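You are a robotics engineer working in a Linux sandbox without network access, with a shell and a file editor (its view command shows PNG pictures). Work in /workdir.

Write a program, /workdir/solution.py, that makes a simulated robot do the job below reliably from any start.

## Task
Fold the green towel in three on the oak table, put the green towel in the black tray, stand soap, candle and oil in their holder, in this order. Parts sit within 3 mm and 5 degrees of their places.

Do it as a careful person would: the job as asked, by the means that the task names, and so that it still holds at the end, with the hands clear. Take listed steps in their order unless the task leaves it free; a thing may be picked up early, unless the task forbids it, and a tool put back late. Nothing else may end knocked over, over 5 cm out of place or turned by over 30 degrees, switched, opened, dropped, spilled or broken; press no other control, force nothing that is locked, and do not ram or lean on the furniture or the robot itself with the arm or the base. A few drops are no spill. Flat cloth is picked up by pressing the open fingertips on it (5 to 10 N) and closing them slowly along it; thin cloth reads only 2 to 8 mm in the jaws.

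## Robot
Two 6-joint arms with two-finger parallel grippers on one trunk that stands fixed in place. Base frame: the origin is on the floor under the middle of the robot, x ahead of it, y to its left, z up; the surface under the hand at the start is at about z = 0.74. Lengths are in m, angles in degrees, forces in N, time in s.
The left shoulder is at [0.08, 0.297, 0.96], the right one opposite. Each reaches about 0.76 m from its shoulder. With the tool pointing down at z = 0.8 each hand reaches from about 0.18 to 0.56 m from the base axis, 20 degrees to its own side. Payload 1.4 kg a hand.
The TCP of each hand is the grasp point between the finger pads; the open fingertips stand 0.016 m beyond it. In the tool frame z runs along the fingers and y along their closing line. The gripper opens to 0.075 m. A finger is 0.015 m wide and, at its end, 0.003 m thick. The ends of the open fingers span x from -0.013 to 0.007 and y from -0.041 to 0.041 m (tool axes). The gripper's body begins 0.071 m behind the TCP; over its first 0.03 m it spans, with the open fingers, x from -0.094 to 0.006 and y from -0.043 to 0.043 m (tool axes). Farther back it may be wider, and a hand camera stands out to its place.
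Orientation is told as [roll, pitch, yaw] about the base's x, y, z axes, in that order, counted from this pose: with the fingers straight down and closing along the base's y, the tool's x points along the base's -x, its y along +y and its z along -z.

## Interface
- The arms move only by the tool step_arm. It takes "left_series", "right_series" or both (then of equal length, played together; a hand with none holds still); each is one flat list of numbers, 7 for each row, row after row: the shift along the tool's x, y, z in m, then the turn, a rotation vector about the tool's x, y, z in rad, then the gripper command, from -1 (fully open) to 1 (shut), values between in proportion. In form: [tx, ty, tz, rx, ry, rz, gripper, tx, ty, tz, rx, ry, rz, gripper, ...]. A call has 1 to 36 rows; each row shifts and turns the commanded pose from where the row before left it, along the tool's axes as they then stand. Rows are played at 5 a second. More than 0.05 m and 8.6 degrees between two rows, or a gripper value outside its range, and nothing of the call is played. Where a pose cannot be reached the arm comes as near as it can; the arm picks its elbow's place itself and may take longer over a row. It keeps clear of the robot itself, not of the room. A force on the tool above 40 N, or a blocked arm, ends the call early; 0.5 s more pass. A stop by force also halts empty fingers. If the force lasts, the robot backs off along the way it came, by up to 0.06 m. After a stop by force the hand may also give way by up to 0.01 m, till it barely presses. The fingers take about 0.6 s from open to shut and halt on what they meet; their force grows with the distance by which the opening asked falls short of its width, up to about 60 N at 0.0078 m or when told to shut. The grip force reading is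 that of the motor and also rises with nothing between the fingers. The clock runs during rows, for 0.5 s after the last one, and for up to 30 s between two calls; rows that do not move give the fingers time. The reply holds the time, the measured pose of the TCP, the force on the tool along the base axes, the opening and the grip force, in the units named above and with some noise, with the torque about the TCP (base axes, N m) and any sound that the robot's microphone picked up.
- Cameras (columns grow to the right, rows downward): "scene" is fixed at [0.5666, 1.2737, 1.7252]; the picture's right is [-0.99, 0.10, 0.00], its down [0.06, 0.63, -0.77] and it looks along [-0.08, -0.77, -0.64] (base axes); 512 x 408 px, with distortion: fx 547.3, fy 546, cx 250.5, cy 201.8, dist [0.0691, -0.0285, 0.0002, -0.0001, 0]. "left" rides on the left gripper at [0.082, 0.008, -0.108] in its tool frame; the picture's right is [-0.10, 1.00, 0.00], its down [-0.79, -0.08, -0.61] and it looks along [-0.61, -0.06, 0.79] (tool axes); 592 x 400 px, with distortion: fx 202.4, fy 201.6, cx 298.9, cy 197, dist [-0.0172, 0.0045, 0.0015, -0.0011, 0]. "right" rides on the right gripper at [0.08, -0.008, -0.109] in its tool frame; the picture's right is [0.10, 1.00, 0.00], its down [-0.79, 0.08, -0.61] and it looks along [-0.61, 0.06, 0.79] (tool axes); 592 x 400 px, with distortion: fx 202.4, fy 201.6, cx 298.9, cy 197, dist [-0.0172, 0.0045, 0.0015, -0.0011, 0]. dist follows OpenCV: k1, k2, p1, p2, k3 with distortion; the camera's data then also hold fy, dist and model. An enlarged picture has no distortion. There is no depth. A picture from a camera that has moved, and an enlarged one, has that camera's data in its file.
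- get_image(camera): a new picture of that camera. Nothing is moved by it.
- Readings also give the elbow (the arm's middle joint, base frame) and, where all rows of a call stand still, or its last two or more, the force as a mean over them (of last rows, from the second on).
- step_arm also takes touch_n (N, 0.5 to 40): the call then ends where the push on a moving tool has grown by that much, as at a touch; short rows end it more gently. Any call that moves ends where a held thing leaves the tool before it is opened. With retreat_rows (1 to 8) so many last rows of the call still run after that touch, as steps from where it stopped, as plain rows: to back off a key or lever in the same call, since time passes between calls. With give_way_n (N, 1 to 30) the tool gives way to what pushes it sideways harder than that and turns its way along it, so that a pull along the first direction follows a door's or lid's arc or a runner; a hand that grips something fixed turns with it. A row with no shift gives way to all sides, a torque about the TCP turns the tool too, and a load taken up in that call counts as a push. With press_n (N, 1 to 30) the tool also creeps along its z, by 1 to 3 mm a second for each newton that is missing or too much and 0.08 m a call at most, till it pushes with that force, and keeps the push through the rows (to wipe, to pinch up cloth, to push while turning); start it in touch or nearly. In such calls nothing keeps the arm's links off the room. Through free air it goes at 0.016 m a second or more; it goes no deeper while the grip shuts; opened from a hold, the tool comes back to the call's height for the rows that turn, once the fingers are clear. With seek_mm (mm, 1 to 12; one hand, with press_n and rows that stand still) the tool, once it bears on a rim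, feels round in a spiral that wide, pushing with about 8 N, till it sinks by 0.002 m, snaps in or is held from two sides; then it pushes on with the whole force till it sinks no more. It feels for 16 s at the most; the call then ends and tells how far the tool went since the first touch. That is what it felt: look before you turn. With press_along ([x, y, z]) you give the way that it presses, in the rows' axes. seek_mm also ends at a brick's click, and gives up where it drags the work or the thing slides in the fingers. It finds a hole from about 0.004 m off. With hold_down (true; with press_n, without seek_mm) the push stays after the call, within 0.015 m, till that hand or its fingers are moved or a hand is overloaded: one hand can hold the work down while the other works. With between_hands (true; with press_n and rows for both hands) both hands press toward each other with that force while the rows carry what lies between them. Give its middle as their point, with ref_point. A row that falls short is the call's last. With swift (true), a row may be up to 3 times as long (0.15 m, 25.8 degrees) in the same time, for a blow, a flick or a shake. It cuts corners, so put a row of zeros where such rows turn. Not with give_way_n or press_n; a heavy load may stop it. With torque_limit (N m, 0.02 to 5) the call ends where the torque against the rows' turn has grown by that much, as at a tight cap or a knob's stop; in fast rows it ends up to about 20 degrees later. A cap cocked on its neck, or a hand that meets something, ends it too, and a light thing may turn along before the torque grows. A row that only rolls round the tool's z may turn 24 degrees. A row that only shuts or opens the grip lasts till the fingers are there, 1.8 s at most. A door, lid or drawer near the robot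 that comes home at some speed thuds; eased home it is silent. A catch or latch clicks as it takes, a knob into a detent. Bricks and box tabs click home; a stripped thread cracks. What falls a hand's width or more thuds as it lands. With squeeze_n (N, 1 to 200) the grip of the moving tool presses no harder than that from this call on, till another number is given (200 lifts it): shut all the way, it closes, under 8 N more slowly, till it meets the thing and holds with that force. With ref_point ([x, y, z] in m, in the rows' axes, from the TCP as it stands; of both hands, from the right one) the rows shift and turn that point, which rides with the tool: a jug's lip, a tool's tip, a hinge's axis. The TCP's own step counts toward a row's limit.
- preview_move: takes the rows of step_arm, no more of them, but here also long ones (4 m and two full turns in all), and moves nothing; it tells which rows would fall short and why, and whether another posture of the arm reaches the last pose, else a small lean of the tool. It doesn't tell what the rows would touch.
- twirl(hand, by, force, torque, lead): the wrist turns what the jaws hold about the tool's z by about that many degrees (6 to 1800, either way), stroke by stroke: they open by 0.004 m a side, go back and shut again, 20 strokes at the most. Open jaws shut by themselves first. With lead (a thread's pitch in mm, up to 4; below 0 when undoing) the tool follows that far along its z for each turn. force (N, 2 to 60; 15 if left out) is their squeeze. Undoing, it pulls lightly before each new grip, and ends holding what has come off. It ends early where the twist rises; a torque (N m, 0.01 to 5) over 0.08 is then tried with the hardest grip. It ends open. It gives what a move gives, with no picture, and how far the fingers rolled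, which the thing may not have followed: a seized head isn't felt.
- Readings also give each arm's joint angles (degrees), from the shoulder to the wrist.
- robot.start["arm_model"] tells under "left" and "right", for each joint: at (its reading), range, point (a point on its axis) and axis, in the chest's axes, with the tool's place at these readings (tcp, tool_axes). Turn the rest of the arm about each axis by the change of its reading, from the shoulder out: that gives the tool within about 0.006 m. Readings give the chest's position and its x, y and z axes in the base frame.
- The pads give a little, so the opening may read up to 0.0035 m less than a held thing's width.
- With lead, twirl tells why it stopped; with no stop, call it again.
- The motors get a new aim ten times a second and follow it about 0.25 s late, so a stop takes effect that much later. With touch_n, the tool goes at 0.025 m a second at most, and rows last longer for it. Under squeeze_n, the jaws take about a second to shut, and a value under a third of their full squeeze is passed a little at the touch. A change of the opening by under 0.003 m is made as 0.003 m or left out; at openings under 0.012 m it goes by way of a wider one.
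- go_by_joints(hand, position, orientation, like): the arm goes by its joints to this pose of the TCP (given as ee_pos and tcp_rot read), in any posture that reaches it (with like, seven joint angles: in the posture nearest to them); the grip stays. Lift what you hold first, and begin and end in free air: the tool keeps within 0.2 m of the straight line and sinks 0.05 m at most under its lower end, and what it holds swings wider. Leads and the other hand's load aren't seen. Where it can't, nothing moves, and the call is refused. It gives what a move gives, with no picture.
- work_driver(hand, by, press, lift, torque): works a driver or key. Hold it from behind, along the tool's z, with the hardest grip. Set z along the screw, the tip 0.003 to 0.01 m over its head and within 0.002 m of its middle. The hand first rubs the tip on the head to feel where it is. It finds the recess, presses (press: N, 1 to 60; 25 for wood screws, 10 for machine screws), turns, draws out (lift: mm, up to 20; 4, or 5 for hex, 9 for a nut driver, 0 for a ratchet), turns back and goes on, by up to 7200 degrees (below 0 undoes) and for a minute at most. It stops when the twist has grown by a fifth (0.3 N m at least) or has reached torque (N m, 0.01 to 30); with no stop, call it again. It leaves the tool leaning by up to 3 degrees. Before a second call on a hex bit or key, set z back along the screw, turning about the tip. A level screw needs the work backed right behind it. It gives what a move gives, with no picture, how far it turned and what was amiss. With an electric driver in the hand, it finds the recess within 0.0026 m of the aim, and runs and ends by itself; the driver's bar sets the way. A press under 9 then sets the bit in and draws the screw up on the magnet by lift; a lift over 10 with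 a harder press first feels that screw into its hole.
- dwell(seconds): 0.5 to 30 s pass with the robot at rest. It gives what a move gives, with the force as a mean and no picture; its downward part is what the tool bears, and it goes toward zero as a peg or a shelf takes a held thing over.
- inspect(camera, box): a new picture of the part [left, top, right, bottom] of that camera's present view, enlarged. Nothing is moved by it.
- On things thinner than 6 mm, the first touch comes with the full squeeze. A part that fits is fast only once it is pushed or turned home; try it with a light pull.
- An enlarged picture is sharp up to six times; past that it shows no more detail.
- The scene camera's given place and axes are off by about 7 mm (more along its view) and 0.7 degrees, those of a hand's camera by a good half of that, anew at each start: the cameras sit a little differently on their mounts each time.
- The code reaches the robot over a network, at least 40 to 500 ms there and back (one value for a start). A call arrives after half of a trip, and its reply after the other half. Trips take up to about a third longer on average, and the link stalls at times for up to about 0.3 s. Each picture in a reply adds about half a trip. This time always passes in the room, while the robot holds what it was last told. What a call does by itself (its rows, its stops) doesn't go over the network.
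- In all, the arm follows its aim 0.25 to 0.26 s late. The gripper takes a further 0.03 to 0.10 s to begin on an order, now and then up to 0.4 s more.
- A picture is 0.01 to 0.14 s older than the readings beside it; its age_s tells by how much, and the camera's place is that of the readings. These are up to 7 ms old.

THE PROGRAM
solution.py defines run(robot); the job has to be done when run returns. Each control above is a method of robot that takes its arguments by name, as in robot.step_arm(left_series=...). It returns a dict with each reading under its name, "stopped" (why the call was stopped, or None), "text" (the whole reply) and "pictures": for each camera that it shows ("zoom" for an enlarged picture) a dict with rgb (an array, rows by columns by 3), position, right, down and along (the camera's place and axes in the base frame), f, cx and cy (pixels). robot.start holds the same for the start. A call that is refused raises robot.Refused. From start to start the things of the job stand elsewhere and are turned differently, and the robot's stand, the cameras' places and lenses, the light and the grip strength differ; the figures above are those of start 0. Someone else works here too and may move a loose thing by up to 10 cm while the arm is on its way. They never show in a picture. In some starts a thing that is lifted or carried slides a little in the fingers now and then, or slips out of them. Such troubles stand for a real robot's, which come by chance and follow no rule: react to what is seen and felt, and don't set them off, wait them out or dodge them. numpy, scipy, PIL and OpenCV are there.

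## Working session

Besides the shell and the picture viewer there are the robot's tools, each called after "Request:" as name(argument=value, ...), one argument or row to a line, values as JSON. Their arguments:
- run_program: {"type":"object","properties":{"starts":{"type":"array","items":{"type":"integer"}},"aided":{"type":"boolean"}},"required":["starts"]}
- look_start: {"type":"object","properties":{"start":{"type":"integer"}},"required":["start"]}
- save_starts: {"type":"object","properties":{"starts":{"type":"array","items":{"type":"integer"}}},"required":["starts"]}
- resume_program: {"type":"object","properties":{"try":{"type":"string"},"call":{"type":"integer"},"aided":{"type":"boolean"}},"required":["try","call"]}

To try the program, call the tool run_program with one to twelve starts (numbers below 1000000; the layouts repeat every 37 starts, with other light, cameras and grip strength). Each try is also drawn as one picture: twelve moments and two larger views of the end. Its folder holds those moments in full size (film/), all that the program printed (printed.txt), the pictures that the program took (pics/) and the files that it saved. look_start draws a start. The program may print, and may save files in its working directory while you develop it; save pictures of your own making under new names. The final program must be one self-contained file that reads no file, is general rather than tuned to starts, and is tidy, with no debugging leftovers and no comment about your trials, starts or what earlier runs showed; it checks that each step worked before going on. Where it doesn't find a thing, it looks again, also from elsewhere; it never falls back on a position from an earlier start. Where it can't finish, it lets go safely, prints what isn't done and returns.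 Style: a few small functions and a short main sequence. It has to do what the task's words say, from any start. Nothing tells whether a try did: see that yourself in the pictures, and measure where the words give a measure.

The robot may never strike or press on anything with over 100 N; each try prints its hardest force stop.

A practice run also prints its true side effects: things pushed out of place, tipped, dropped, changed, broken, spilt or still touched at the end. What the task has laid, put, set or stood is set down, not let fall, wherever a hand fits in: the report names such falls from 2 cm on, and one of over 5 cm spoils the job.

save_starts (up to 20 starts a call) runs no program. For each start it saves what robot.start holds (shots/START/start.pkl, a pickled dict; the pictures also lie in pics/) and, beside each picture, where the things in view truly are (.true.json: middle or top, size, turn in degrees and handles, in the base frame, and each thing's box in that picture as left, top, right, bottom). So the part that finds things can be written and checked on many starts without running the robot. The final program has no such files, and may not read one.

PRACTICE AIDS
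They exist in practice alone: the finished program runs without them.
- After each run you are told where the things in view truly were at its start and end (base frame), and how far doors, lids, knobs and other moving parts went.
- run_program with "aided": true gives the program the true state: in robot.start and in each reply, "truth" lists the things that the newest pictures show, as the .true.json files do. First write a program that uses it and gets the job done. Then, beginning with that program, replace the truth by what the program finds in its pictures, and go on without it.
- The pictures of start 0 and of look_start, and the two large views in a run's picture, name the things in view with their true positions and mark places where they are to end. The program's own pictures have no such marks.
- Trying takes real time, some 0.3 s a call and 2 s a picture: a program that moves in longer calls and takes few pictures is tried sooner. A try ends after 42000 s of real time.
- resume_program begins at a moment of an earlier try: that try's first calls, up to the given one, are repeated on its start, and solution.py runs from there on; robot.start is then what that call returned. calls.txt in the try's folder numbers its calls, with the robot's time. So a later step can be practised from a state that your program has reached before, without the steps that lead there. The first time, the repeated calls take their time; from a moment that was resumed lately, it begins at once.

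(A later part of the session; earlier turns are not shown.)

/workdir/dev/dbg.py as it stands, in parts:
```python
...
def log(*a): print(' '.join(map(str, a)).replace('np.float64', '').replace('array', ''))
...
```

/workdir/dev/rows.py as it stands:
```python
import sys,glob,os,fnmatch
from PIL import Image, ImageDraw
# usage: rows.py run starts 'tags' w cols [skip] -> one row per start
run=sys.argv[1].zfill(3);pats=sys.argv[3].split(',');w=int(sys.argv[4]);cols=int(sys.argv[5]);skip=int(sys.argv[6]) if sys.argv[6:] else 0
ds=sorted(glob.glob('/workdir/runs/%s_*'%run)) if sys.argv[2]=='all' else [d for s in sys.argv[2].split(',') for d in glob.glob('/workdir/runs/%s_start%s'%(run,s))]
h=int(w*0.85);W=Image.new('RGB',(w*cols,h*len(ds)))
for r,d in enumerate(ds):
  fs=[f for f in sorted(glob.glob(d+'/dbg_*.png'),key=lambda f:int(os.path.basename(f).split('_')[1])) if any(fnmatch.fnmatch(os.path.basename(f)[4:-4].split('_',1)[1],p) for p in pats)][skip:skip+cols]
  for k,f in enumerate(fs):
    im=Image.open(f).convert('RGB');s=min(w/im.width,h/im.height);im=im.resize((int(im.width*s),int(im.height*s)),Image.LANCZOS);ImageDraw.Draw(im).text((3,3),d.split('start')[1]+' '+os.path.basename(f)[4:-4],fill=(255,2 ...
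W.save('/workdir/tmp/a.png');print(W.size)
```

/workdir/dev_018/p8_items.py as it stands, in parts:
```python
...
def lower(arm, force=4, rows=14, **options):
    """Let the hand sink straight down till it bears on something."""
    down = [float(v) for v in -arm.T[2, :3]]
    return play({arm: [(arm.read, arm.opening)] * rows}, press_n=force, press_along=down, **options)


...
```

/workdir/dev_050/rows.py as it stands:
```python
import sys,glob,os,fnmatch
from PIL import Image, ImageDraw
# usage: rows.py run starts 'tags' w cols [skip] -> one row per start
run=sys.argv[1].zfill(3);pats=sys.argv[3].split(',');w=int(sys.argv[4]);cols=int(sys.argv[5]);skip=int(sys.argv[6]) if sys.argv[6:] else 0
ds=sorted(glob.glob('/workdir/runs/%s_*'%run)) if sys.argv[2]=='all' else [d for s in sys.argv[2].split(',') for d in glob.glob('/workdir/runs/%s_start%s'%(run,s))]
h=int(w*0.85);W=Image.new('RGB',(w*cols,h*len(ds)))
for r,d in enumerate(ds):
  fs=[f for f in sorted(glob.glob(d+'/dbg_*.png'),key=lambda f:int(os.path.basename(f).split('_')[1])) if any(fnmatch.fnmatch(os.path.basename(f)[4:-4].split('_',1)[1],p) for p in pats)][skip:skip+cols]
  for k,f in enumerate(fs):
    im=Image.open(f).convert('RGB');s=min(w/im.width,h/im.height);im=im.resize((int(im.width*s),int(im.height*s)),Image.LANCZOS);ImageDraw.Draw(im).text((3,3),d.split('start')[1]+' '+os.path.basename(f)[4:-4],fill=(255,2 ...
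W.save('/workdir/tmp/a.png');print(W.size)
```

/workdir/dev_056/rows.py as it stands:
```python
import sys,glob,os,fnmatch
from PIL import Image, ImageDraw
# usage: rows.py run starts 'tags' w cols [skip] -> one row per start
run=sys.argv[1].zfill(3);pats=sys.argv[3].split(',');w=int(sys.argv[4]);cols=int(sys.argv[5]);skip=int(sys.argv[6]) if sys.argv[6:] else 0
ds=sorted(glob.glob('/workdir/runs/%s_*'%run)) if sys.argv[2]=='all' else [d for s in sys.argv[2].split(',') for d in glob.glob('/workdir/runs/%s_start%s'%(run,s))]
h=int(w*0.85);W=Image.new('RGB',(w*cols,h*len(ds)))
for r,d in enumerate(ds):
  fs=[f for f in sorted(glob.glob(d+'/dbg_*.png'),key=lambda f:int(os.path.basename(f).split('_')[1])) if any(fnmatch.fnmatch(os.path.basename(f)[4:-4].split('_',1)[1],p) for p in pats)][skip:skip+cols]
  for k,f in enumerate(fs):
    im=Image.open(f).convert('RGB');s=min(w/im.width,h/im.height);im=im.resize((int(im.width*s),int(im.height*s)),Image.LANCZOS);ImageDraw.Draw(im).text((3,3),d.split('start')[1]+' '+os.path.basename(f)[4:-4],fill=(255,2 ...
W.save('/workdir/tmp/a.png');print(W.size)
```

Request:
run_program(
  starts=[407,408,409,410,411,412,413,414,208,416,417,418],
  aided=true,
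)

```text
start 407: the program ran to its end; ended at 1463 s after 681 calls; force stops 0; side effects: none; picture: runs/057_start407/film.png
truly, at the start (base frame, m): green towel middle [0.533, 0.028, 0.769], its own corners [[0.424, 0.092, 0.748], [0.53, 0.085, 0.743], [0.664, -0.047, 0.743], [0.528, 0.089, 0.75]], 19% lying open; oak table top [0.585, -0.03, 0.74], turned 90.0 degrees; guest tray top [0.511, -0.305, 0.745], turned -101.0 degrees; stone holder middle [0.608, 0.336, 0.755], turned -162.0 degrees; guest soap middle [0.3, 0.351, 0.77], turned -65.0 degrees; votive candle middle [0.37, 0.362, 0.767], turned -71.0 degrees; bath oil middle [0.349, 0.174, 0.782], turned -77.0 degrees; black tray middle [0.511, -0.305, 0.751], turned -101.0 degrees
truly, at the end (base frame, m): green towel middle [0.525, 0.051, 0.752], its own corners [[0.406, 0.163, 0.743], [0.35, -0.088, 0.743], [0.648, -0.065, 0.743], [0.564, 0.098, 0.743]], 51% lying open; oak table top [0.585, -0.03, 0.74], turned 90.0 degrees; guest tray top [0.511, -0.305, 0.745], turned -101.0 degrees; stone holder middle [0.608, 0.336, 0.755], turned -162.0 degrees; guest soap middle [0.3, 0.351, 0.77], turned -65.0 degrees; votive candle middle [0.37, 0.362, 0.767], turned -71.0 degrees; bath oil middle [0.452, 0.3, 0.782], turned -47.0 degrees

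start 408: the program ran to its end; ended at 1190 s after 594 calls; force stops 0; side effects: none; picture: runs/057_start408/film.png
truly, at the start (base frame, m): green towel middle [0.487, -0.124, 0.762], its own corners [[0.392, -0.044, 0.748], [0.483, -0.071, 0.743], [0.611, -0.223, 0.743], [0.501, -0.063, 0.742]], 27% lying open; oak table top [0.535, -0.08, 0.74], turned 90.0 degrees; guest tray top [0.424, -0.363, 0.745], turned -96.0 degrees; stone holder middle [0.586, 0.298, 0.755], turned -123.0 degrees; guest soap middle [0.436, 0.41, 0.77], turned -66.0 degrees; votive candle middle [0.318, 0.108, 0.767], turned 79.0 degrees; bath oil middle [0.351, 0.379, 0.782], turned 115.0 degrees; black tray middle [0.424, -0.363, 0.751], turned -96.0 degrees
truly, at the end (base frame, m): green towel middle [0.578, -0.111, 0.754], its own corners [[0.42, -0.019, 0.743], [0.521, 0.038, 0.743], [0.502, -0.335, 0.748], [0.763, -0.242, 0.744]], 49% lying open; oak table top [0.535, -0.08, 0.74], turned 90.0 degrees; guest tray top [0.424, -0.363, 0.745], turned -96.0 degrees; stone holder middle [0.586, 0.298, 0.755], turned -123.0 degrees; guest soap middle [0.436, 0.41, 0.77], turned -66.0 degrees; votive candle middle [0.434, 0.224, 0.767], turned 112.0 degrees; bath oil middle [0.351, 0.379, 0.782], turned 115.0 degrees

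start 409: the program ran to its end; ended at 1349 s after 594 calls; force stops 0; side effects: none; picture: runs/057_start409/film.png
truly, at the start (base frame, m): green towel middle [0.449, -0.256, 0.768], its own corners [[0.366, -0.158, 0.749], [0.45, -0.19, 0.743], [0.549, -0.366, 0.745], [0.5, -0.192, 0.743]], 20% lying open; oak table top [0.485, -0.23, 0.74], turned 90.0 degrees; guest tray top [0.483, -0.527, 0.745], turned -81.0 degrees; stone holder middle [0.495, 0.221, 0.755], turned 19.0 degrees; guest soap middle [0.361, 0.308, 0.77], turned 167.0 degrees; votive candle middle [0.221, 0.019, 0.767], turned 157.0 degrees; bath oil middle [0.31, 0.051, 0.782], turned 117.0 degrees; black tray middle [0.483, -0.527, 0.751], turned -81.0 degrees
truly, at the end (base frame, m): green towel middle [0.325, 0.083, 0.766], its own corners [[0.304, 0.081, 0.743], [0.413, 0.106, 0.743], [0.379, 0.09, 0.743], [0.27, -0.013, 0.743]], 20% lying open; oak table top [0.485, -0.23, 0.74], turned 90.0 degrees; guest tray top [0.483, -0.527, 0.745], turned -81.0 degrees; stone holder middle [0.495, 0.221, 0.755], turned 19.0 degrees; guest soap middle [0.361, 0.308, 0.77], turned 167.0 degrees; votive candle middle [0.245, 0.225, 0.767], turned 168.0 degrees; bath oil middle [0.337, 0.22, 0.782], turned 147.0 degrees

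start 410: the program ran to its end; ended at 1082 s after 518 calls; force stops 0; side effects: none; picture: runs/057_start410/film.png
truly, at the start (base frame, m): green towel middle [0.495, 0.007, 0.765], its own corners [[0.396, 0.096, 0.749], [0.494, 0.068, 0.743], [0.59, -0.105, 0.757], [0.513, 0.061, 0.745]], 22% lying open; oak table top [0.585, -0.03, 0.74], turned 90.0 degrees; guest tray top [0.56, -0.461, 0.745], turned -98.0 degrees; stone holder middle [0.607, 0.215, 0.755], turned 162.0 degrees; guest soap middle [0.36, 0.471, 0.77], turned -100.0 degrees; votive candle middle [0.47, 0.422, 0.767], turned 140.0 degrees; bath oil middle [0.326, 0.18, 0.782], turned 167.0 degrees
truly, at the end (base frame, m): green towel middle [0.487, -0.16, 0.751], its own corners [[0.685, -0.219, 0.743], [0.508, -0.197, 0.743], [0.349, -0.022, 0.743], [0.383, -0.195, 0.743]], 42% lying open; oak table top [0.585, -0.03, 0.74], turned 90.0 degrees; guest tray top [0.56, -0.461, 0.745], turned -98.0 degrees; stone holder middle [0.607, 0.215, 0.755], turned 162.0 degrees; guest soap middle [0.36, 0.471, 0.77], turned -100.0 degrees; votive candle middle [0.47, 0.422, 0.767], turned 140.0 degrees; bath oil middle [0.326, 0.18, 0.782], turned 167.0 degrees

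start 411: the program ran to its end; ended at 893 s after 456 calls; force stops 0; side effects: none; picture: runs/057_start411/film.png
truly, at the start (base frame, m): green towel middle [0.45, -0.233, 0.769], its own corners [[0.353, -0.155, 0.745], [0.444, -0.173, 0.743], [0.565, -0.335, 0.743], [0.446, -0.179, 0.75]], 18% lying open; oak table top [0.485, -0.23, 0.74], turned 90.0 degrees; guest tray top [0.391, -0.51, 0.745], turned -76.0 degrees; stone holder middle [0.61, 0.078, 0.755], turned 145.0 degrees; guest soap middle [0.4, 0.297, 0.77], turned -114.0 degrees; votive candle middle [0.356, 0.04, 0.767], turned -137.0 degrees; bath oil middle [0.227, 0.203, 0.782], turned -74.0 degrees; black tray middle [0.391, -0.51, 0.751], turned -76.0 degrees
truly, at the end (base frame, m): green towel middle [0.436, -0.168, 0.749], its own corners [[0.512, -0.31, 0.749], [0.492, -0.014, 0.748], [0.348, -0.023, 0.743], [0.36, -0.317, 0.743]], 36% lying open; oak table top [0.485, -0.23, 0.74], turned 90.0 degrees; guest tray top [0.391, -0.51, 0.745], turned -76.0 degrees; stone holder middle [0.61, 0.078, 0.755], turned 145.0 degrees; guest soap middle [0.4, 0.297, 0.77], turned -114.0 degrees; votive candle middle [0.433, 0.146, 0.767], turned -117.0 degrees; bath oil middle [0.227, 0.203, 0.782], turned -74.0 degrees; black pebble middle [0.31, 0.631, 0.748], turned -93.0 degrees

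start 412: the program ran to its end; ended at 1311 s after 513 calls; force stops 0; side effects: none; picture: runs/057_start412/film.png
truly, at the start (base frame, m): green towel middle [0.397, -0.396, 0.767], its own corners [[0.334, -0.284, 0.748], [0.423, -0.357, 0.743], [0.445, -0.537, 0.747], [0.429, -0.342, 0.748]], 21% lying open; oak table top [0.485, -0.33, 0.74], turned 90.0 degrees; guest tray top [0.355, -0.763, 0.745], turned -83.0 degrees; stone holder middle [0.618, -0.02, 0.755], turned 7.0 degrees; guest soap middle [0.258, 0.164, 0.77], turned -63.0 degrees; votive candle middle [0.42, 0.029, 0.767], turned 154.0 degrees; bath oil middle [0.253, 0.029, 0.782], turned 84.0 degrees; black pebble middle [0.31, 0.531, 0.748], turned -93.0 degrees; red pebble middle [0.395, 0.538, 0.749], turned -95.0 degrees; candle cup middle [0.48, 0.53, 0.746], turned 90.0 degrees; candle cup middle [0.48, 0.61, 0.746], turned 90.0 degrees; grey pebble middle [0.311, 0.674, 0.749], turned -86.0 degrees; white pebble middle [0.394, 0.685, 0.748], turned -84.0 degrees; tea light middle [0.555, 0.61, 0.748], turned 90.0 degrees; yellow pebble middle [0.48, 0.706, 0.748], turned -88.0 degrees
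truly, at the end (base frame, m): green towel middle [0.548, -0.288, 0.757], its own corners [[0.468, -0.274, 0.745], [0.542, -0.093, 0.763], [0.495, -0.247, 0.749], [0.575, -0.504, 0.743]], 29% lying open; oak table top [0.485, -0.33, 0.74], turned 90.0 degrees; guest tray top [0.355, -0.763, 0.745], turned -83.0 degrees; stone holder middle [0.621, -0.016, 0.755], turned 5.0 degrees; guest soap middle [0.258, 0.164, 0.77], turned -63.0 degrees; votive candle middle [0.351, 0.079, 0.767], turned 176.0 degrees; bath oil middle [0.444, 0.14, 0.782], turned 112.0 degrees; black pebble middle [0.31, 0.531, 0.748], turned -93.0 degrees; grey pebble middle [0.311, 0.674, 0.749], turned -86.0 degrees

start 413: the program ran to its end; ended at 1213 s after 485 calls; force stops 0; side effects: none; picture: runs/057_start413/film.png
truly, at the start (base frame, m): green towel middle [0.605, -0.078, 0.766], its own corners [[0.525, 0.021, 0.75], [0.62, -0.018, 0.743], [0.687, -0.198, 0.746], [0.606, 0.013, 0.743]], 19% lying open; oak table top [0.635, -0.08, 0.74], turned 90.0 degrees; guest tray top [0.557, -0.501, 0.745], turned -88.0 degrees; stone holder middle [0.418, 0.226, 0.755], turned 162.0 degrees; guest soap middle [0.452, 0.429, 0.77], turned 35.0 degrees; votive candle middle [0.47, 0.349, 0.767], turned 36.0 degrees; bath oil middle [0.496, 0.116, 0.782], turned -87.0 degrees
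truly, at the end (base frame, m): green towel middle [0.444, 0.061, 0.767], its own corners [[0.448, -0.061, 0.744], [0.497, 0.059, 0.743], [0.419, 0.08, 0.747], [0.47, -0.004, 0.783]], 19% lying open; oak table top [0.635, -0.08, 0.74], turned 90.0 degrees; guest tray top [0.557, -0.501, 0.745], turned -88.0 degrees; stone holder middle [0.418, 0.226, 0.755], turned 162.0 degrees; guest soap middle [0.452, 0.429, 0.77], turned 35.0 degrees; votive candle middle [0.47, 0.349, 0.767], turned 36.0 degrees; bath oil middle [0.588, 0.216, 0.782], turned -67.0 degrees

start 414: the program ran to its end; ended at 1176 s after 508 calls; force stops 0; side effects: none; picture: runs/057_start414/film.png
truly, at the start (base frame, m): green towel middle [0.499, -0.104, 0.767], its own corners [[0.389, -0.048, 0.748], [0.488, -0.049, 0.743], [0.633, -0.169, 0.743], [0.49, -0.038, 0.743]], 20% lying open; oak table top [0.535, -0.08, 0.74], turned 90.0 degrees; guest tray top [0.41, -0.38, 0.745], turned -78.0 degrees; stone holder middle [0.416, 0.319, 0.755], turned 80.0 degrees; guest soap middle [0.458, 0.11, 0.77], turned 178.0 degrees; votive candle middle [0.263, 0.16, 0.767], turned 29.0 degrees; bath oil middle [0.318, 0.295, 0.782], turned 87.0 degrees; black pebble middle [0.36, 0.781, 0.748], turned -93.0 degrees; black tray middle [0.41, -0.38, 0.751], turned -78.0 degrees; red pebble middle [0.445, 0.788, 0.749], turned -95.0 degrees
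truly, at the end (base frame, m): green towel middle [0.567, -0.152, 0.748], its own corners [[0.418, 0.059, 0.743], [0.469, 0.067, 0.755], [0.667, -0.382, 0.748], [0.528, -0.416, 0.748]], 64% lying open; oak table top [0.535, -0.08, 0.74], turned 90.0 degrees; guest tray top [0.41, -0.38, 0.745], turned -78.0 degrees; stone holder middle [0.416, 0.319, 0.755], turned 80.0 degrees; guest soap middle [0.562, 0.362, 0.77], turned -172.0 degrees; votive candle middle [0.527, 0.245, 0.767], turned 130.0 degrees; bath oil middle [0.318, 0.295, 0.782], turned 87.0 degrees

start 208: the program ran to its end; ended at 1351 s after 604 calls; force stops 0; side effects: none; picture: runs/057_start208/film.png
truly, at the start (base frame, m): green towel middle [0.461, -0.379, 0.766], its own corners [[0.346, -0.324, 0.747], [0.449, -0.325, 0.743], [0.585, -0.444, 0.744], [0.461, -0.332, 0.743]], 21% lying open; oak table top [0.485, -0.33, 0.74], turned 90.0 degrees; guest tray top [0.418, -0.668, 0.745], turned -106.0 degrees; stone holder middle [0.507, -0.05, 0.755], turned -3.0 degrees; guest soap middle [0.316, 0.039, 0.77], turned 68.0 degrees; votive candle middle [0.264, -0.177, 0.767], turned 121.0 degrees; bath oil middle [0.334, -0.046, 0.782], turned 57.0 degrees; black pebble middle [0.309, 0.531, 0.748], turned -93.0 degrees; red pebble middle [0.395, 0.538, 0.749], turned -95.0 degrees; candle cup middle [0.48, 0.53, 0.746], turned 90.0 degrees; candle cup middle [0.48, 0.61, 0.746], turned 90.0 degrees; grey pebble middle [0.31, 0.674, 0.749], turned -86.0 degrees; white pebble middle [0.394, 0.685, 0.748], turned -84.0 degrees; tea light middle [0.555, 0.61, 0.748], turned 90.0 degrees; yellow pebble middle [0.48, 0.706, 0.748], turned -88.0 degrees
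truly, at the end (base frame, m): green towel middle [0.531, -0.387, 0.752], its own corners [[0.381, -0.362, 0.747], [0.535, -0.137, 0.746], [0.403, -0.54, 0.743], [0.61, -0.62, 0.767]], 51% lying open; oak table top [0.485, -0.33, 0.74], turned 90.0 degrees; guest tray top [0.418, -0.668, 0.745], turned -106.0 degrees; stone holder middle [0.507, -0.05, 0.755], turned -3.0 degrees; guest soap middle [0.401, 0.079, 0.77], turned 147.0 degrees; votive candle middle [0.281, 0.08, 0.767], turned 135.0 degrees; bath oil middle [0.433, 0.168, 0.782], turned 61.0 degrees

start 416: the program ran to its end; ended at 473 s after 264 calls; force stops 0; side effects: none; picture: runs/057_start416/film.png
truly, at the start (base frame, m): green towel middle [0.592, -0.071, 0.766], its own corners [[0.498, 0.009, 0.746], [0.585, -0.013, 0.743], [0.704, -0.171, 0.744], [0.615, -0.008, 0.743]], 20% lying open; oak table top [0.635, -0.08, 0.74], turned 90.0 degrees; guest tray top [0.53, -0.383, 0.745], turned -73.0 degrees; stone holder middle [0.739, 0.379, 0.755], turned -12.0 degrees; guest soap middle [0.537, 0.248, 0.77], turned 114.0 degrees; votive candle middle [0.373, 0.225, 0.767], turned -132.0 degrees; bath oil middle [0.512, 0.148, 0.782], turned -179.0 degrees
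truly, at the end (base frame, m): green towel middle [0.646, -0.145, 0.758], its own corners [[0.676, -0.132, 0.769], [0.59, 0.054, 0.746], [0.705, -0.37, 0.771], [0.565, -0.371, 0.751]], 44% lying open; guest tray top [0.53, -0.383, 0.745], turned -73.0 degrees; stone holder middle [0.739, 0.379, 0.755], turned -12.0 degrees; guest soap middle [0.537, 0.248, 0.77], turned 114.0 degrees; votive candle middle [0.373, 0.225, 0.767], turned -132.0 degrees; bath oil middle [0.464, 0.343, 0.782], turned 125.0 degrees

start 417: the program ran to its end; ended at 1071 s after 475 calls; force stops 0; side effects: none; picture: runs/057_start417/film.png
truly, at the start (base frame, m): green towel middle [0.401, -0.114, 0.768], its own corners [[0.36, 0.002, 0.743], [0.426, -0.079, 0.743], [0.443, -0.259, 0.744], [0.422, -0.063, 0.743]], 20% lying open; oak table top [0.535, -0.08, 0.74], turned 90.0 degrees; guest tray top [0.49, -0.521, 0.745], turned -82.0 degrees; stone holder middle [0.521, 0.131, 0.755], turned 88.0 degrees; guest soap middle [0.563, 0.295, 0.77], turned -6.0 degrees; votive candle middle [0.375, 0.419, 0.767], turned -61.0 degrees; bath oil middle [0.279, 0.32, 0.782], turned -113.0 degrees
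truly, at the end (base frame, m): green towel middle [0.454, -0.138, 0.749], its own corners [[0.527, 0.01, 0.752], [0.521, -0.287, 0.75], [0.366, -0.284, 0.744], [0.372, 0.013, 0.743]], 36% lying open; oak table top [0.535, -0.08, 0.74], turned 90.0 degrees; guest tray top [0.49, -0.521, 0.745], turned -82.0 degrees; stone holder middle [0.521, 0.131, 0.755], turned 88.0 degrees; guest soap middle [0.563, 0.295, 0.77], turned -6.0 degrees; votive candle middle [0.375, 0.419, 0.767], turned -61.0 degrees; bath oil middle [0.279, 0.32, 0.782], turned -113.0 degrees

start 418: the program ran to its end; ended at 1241 s after 617 calls; force stops 0; side effects: none; picture: runs/057_start418/film.png
truly, at the start (base frame, m): green towel middle [0.381, -0.141, 0.77], its own corners [[0.313, -0.024, 0.748], [0.411, -0.091, 0.743], [0.444, -0.27, 0.743], [0.434, -0.096, 0.753]], 19% lying open; oak table top [0.485, -0.13, 0.74], turned 90.0 degrees; guest tray top [0.46, -0.472, 0.745], turned -81.0 degrees; stone holder middle [0.561, 0.3, 0.755], turned -90.0 degrees; guest soap middle [0.314, 0.153, 0.77], turned 59.0 degrees; votive candle middle [0.432, 0.199, 0.767], turned -56.0 degrees; bath oil middle [0.393, 0.057, 0.782], turned -24.0 degrees; black tray middle [0.46, -0.472, 0.751], turned -81.0 degrees
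truly, at the end (base frame, m): green towel middle [0.591, -0.173, 0.752], its own corners [[0.694, -0.401, 0.746], [0.465, -0.242, 0.758], [0.584, 0.058, 0.743], [0.474, -0.217, 0.752]], 39% lying open; oak table top [0.485, -0.13, 0.74], turned 90.0 degrees; guest tray top [0.46, -0.472, 0.745], turned -81.0 degrees; stone holder middle [0.561, 0.3, 0.755], turned -90.0 degrees; guest soap middle [0.425, 0.307, 0.77], turned -178.0 degrees; votive candle middle [0.432, 0.199, 0.767], turned -56.0 degrees; bath oil middle [0.333, 0.221, 0.782], turned -4.0 degrees; black pebble middle [0.31, 0.731, 0.748], turned -93.0 degrees
```

```bash
cd /workdir; cat > dev/t52.py <<'E'
import glob,re,sys
ab={'a corner of the towel is out of reach':'reach','no second corner':'nocorner','trails behind':'notrail','does not lie flat':'notflat','does not lie open':'notopen',"end does not lie":'endflat','left the tool':'slip','slipped':'slip','folded in three':'notfolded','folded in the tray':'tray','cannot be pinched':'nopinch'}
g=n=g0=n0=0
for p in sorted(glob.glob('/workdir/runs/%s_start*/log.txt'%sys.argv[1].zfill(3))):
    s=open(p).read(); print(p.split('/')[-2][9:], 'Traceback' in s and 'EXC' or '')
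    for t in re.split(r'\nTRY ',s)[1:]:
        o=[]
        for l in t.splitlines():
            w=l.split()
            if l.startswith('P '): o.append(w[1]+':'+next((x[2:] for x in w if x.startswith(w[1]+':')),'x'))
            if l.startswith('END'): o.append('-' if 'none' in l else 'E')
            if l.startswith('S '): o.append('S'+w[1])
            if l.startswith('FLAP'): o.append('F%d'%(1000*float(w[1])))
            if l.startswith(('TURNED','REPEG','SWAP','AGAIN')): o.append(w[0].lower())
            if l.startswith('GOOD'): o.append('GOOD'); break
            if l.startswith('FAILED'):
                k=next((v for a,v in ab.items() if a in l),l[7:60]); st=re.findall(r"'(\w+)'",l[l.rindex('['):])
                o.append(k.upper()+('@'+'/'.join(st[-3:-1]) if k in('reach','slip','nopinch') or k not in ab.values() else '')); break
        print('   ',' '.join(o))
        if t[0]=='0': n0+=1; g0+='GOOD' in o
        else: n+=1; g+='GOOD' in o
print(g0,n0,g,n)
E
python dev/t52.py 57
```

```text
208 
    r:c2@40 E l:c1@27 S418 F266 r:c0@22 S241 S260 GOOD
    r:c2@41 - - - NOTRAIL
    r:c0@37 E l:c3@36 S379 F277 r:c2@30 S246 S269 NOTFOLDED
    r:c2@28 - - E l:c3@25 S426 F249 NOCORNER
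    r:c1@34 - - - NOTRAIL
    r:c3@77 E l:c1@43 S419 F248 r:c0@29 S223 S259 GOOD
    r:c0@63 - E l:c1@30 S457 F239 NOCORNER
407 
    r:c2@7 E l:c1@29 S456 F264 r:c0@36 S232 S256 GOOD
    r:c3@27 - - E l:x l:c0@31 S327 F212 r:c1@36 S210 S245 GOOD
    r:c2@46 - E l:c0@33 S503 F238 r:c1@33 S208 S258 GOOD
    r:c0@96 - - - NOTRAIL
    r:c3@25 E l:c0@28 S382 F257 r:c1@38 S227 S262 GOOD
    r:c1@17 - - - NOTRAIL
    r:c1@39 E l:c0@81 S441 F186 turned r:c1@34 S177 S186 NOTFLAT
408 
    r:c2@43 E l:c1@28 S420 F185 r:c0@36 S236 S258 GOOD
    r:c0@71 - E l:c1@8 S291 F176 turned REACH@take_short_edge/pinch_tip
    r:c2@26 r:c2@40 E l:x l:c1@88 S476 F141 NOCORNER
    r:c2@12 E l:c1@62 S462 F170 turned r:c0@79 S150 S160 NOTOPEN
    r:c3@58 E l:c1@27 S521 F267 r:c0@34 S240 S262 GOOD
    r:c0@23 - - - NOTRAIL
    r:c3@27 E l:c1@31 S382 F162 turned REACH@take_short_edge/pinch_tip
409 
    r:c2@33 E l:x l:c1@41 S413 F207 r:c0@36 S240 S266 GOOD
    r:c0@21 - E l:c1@34 S407 F242 NOCORNER
    r:x r:c3@45 E l:c1@28 S523 F248 r:c0@28 S232 S268 GOOD
    r:c0@99 - - - NOTRAIL
    r:c0@69 - - - NOTRAIL
    r:c2@60 - E l:c1@22 S422 F222 r:c0@4 S200 S220 GOOD
    r:c1@82 - - - NOTRAIL
410 
    r:c2@40 E l:c1@37 S407 F108 turned r:x r:c0@72 S207 S268 NOTOPEN
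    r:c3@89 E l:c1@30 S470 F278 r:c0@23 S259 S276 GOOD
    r:c0@21 - - - NOTRAIL
    r:c0@36 - - - NOTRAIL
    r:c0@60 - - - NOTRAIL
    r:c0@29 - - - NOTRAIL
    r:c0@16 - - E l:c2@69 S515 F151 r:c3@33 S161 S175 NOTOPEN
411 
    r:c2@40 E l:c1@29 S425 F224 r:c0@34 S236 S257 GOOD
    r:c2@83 - - - NOTRAIL
    r:c3@41 - - - NOTRAIL
    r:c2@29 E l:c0@20 S393 F233 NOCORNER
    r:c1@41 SLIP@draw_out/carry
    r:c1@62 - - - NOTRAIL
    r:c3@67 E l:c1@36 S492 F115 r:c0@30 S169 S264 GOOD
412 
    r:c2@26 E l:c1@26 S434 F247 r:c0@33 S230 S258 GOOD
    r:c0@46 - - E l:c1@54 S343 F295 r:c1@27 S279 S280 NOTOPEN
    r:c0@37 - - E l:c3@124 S381 F240 r:c3@28 S214 S266 NOTOPEN
    r:c0@13 - - - NOTRAIL
    r:c2@40 - - - NOTRAIL
    r:c0@29 - - - NOTRAIL
    r:c3@46 - E l:c1@36 S429 F127 NOCORNER
413 
    r:c2@30 E l:c1@21 S423 F282 r:c0@40 S244 S267 GOOD
    r:c3@85 - E l:c0@46 S473 F252 r:c1@41 S214 S255 GOOD
    r:c2@53 - - - NOTRAIL
    r:c2@19 - - - NOTRAIL
    r:c2@24 - E REACH@take_short_edge/pinch_tip
    r:c0@33 - - - NOTRAIL
    r:c3@22 - E REACH@take_short_edge/pinch_tip
414 
    r:c2@24 E l:c1@29 S416 F230 r:c0@33 S235 S258 GOOD
    r:x r:x r:x NOPINCH@take_short_edge/draw_out
    r:c0@42 - - E l:c0@80 S364 F125 NOCORNER
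    r:c2@32 E l:c1@91 S454 F110 NOCORNER
    r:c3@17 E l:c1@91 S438 F105 NOCORNER
    r:c2@31 E l:c1@93 S483 F94 NOCORNER
    r:c2@49 - E l:c1@95 S430 F135 turned REACH@take_short_edge/pinch_tip
416 
    r:c2@18 E l:c1@27 S436 F275 r:c0@35 S243 S266 GOOD
    r:c3@42 - - - NOTRAIL
    r:c2@36 E l:c1@47 S369 F160 NOCORNER
    THE TOWEL IS OUT OF REACH ['STEP', 'FOLD_TOWEL', 'SPR@draw_out/fetch_heap
    THE TOWEL IS OUT OF REACH ['STEP', 'FOLD_TOWEL', 'SPR@draw_out/fetch_heap
    THE TOWEL IS OUT OF REACH ['STEP', 'FOLD_TOWEL', 'SPR@draw_out/fetch_heap
    THE TOWEL IS OUT OF REACH ['STEP', 'FOLD_TOWEL', 'SPR@draw_out/fetch_heap
417 
    r:c2@27 E l:c1@29 S429 F134 NOCORNER
    r:c2@29 E l:c1@29 S432 F271 r:c0@36 S238 S259 GOOD
    r:c2@66 - - - NOTRAIL
    r:c3@40 - - - NOTRAIL
    r:c0@16 - - - NOTRAIL
    r:c3@27 - - - NOTRAIL
    r:c2@15 E l:c0@30 S488 F254 r:c1@28 S233 S265 GOOD
418 
    r:c2@59 E l:c1@23 S392 F190 r:c0@33 S227 S247 GOOD
    r:c2@27 - - E l:c0@43 S450 F227 NOCORNER
    r:c2@39 - - E l:c0@15 S534 F261 r:c1@38 S234 S257 GOOD
    r:c1@16 - - - NOTRAIL
    r:c0@44 E l:c2@27 S454 F244 r:c3@35 S211 S267 GOOD
    r:c3@29 - - - NOTRAIL
    r:c0@22 - E l:c3@91 S354 F242 NOCORNER
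10 12 14 72
```

```bash
cd /workdir; python dev/rows.py 57 410,412,413,417,409 'trail' 230 8 1
```

```text
(1840, 975)
```

View /workdir/tmp/a.png

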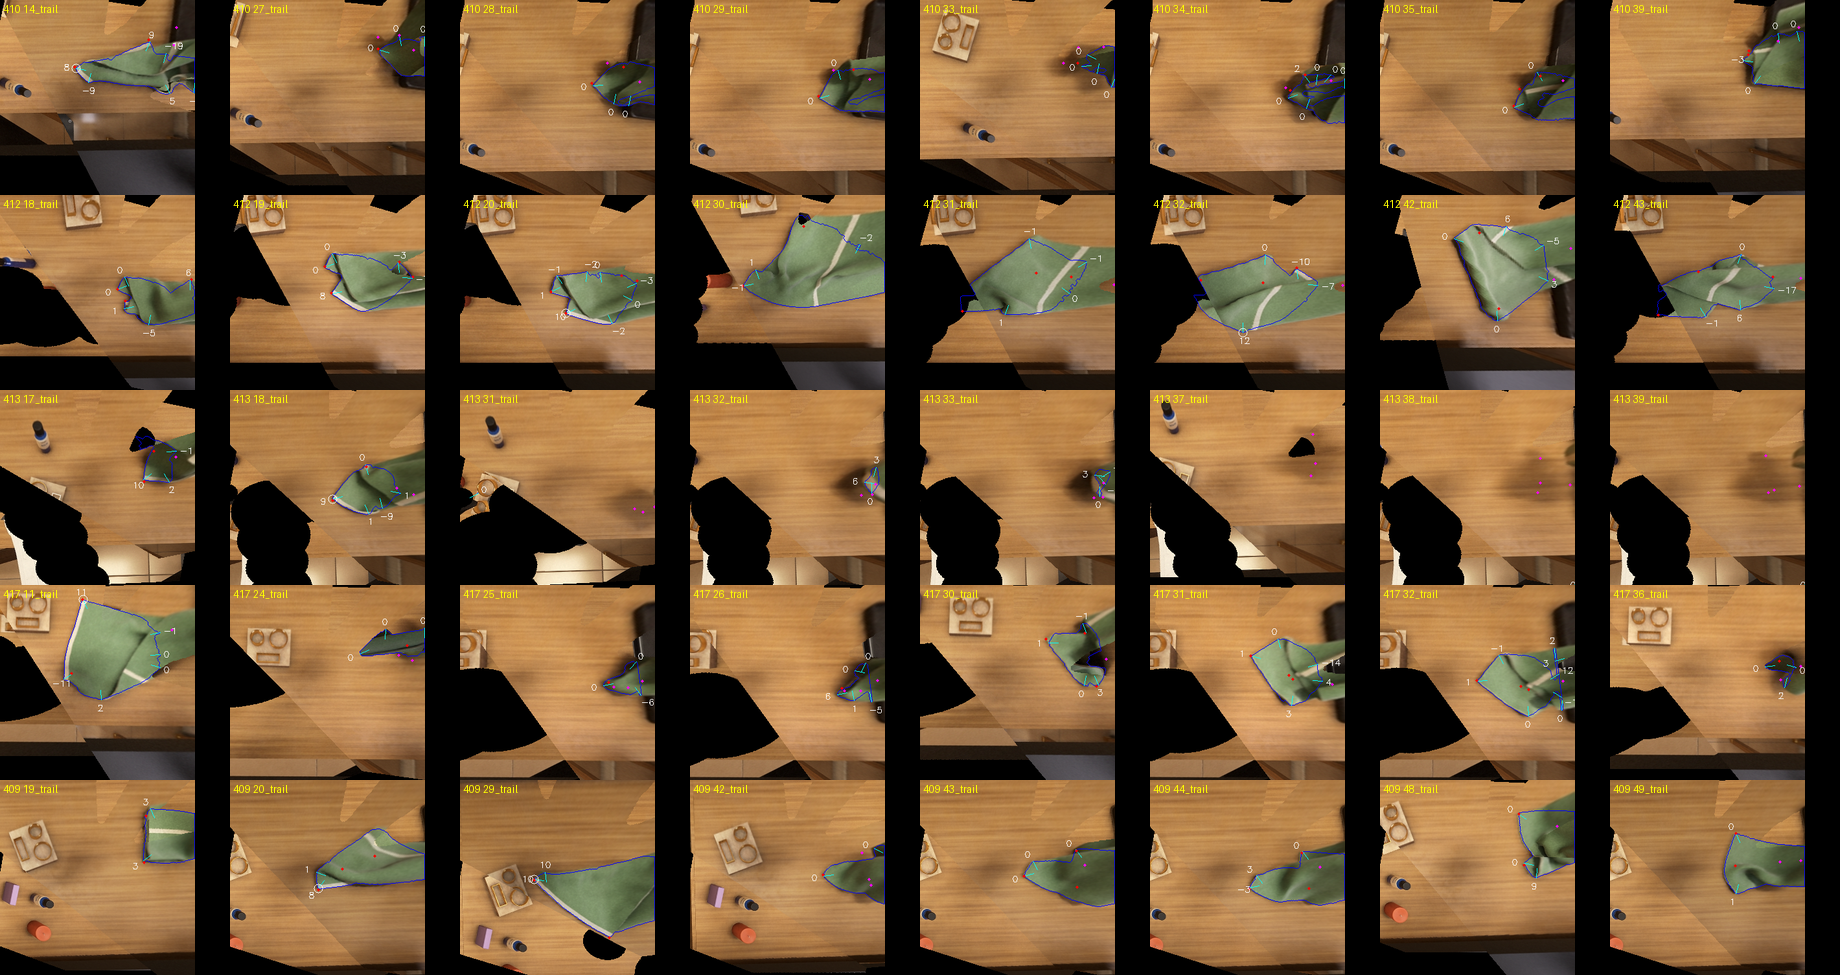

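```bash
cd /workdir; python - <<'E'
import glob,os
from PIL import Image, ImageDraw
ds=['057_start410','057_start417','057_start408','057_start418','057_start409']
w=330;h=270
W=Image.new('RGB',(w*5,h*len(ds)))
for r,d in enumerate(ds):
    fs=sorted(glob.glob(f'runs/{d}/dbg_*.png'),key=lambda f:int(os.path.basename(f).split('_')[1]))
    fs=[f for f in fs if f.split('_')[-1][:-4] in('heap','trail','diag','flaps')][:4]+[[f for f in fs if f.endswith('close.png')][0]]
    for k,f in enumerate(fs):
        im=Image.open(f).convert('RGB');s=min(w/im.width,h/im.height);im=im.resize((int(im.width*s),int(im.height*s)),Image.LANCZOS);ImageDraw.Draw(im).text((3,3),d+' '+os.path.basename(f)[4:-4],fill=(255,255,0));W.paste(im,(w*k,h*r))
W.save('tmp/a.png')
E
```

```text
(no output)
```

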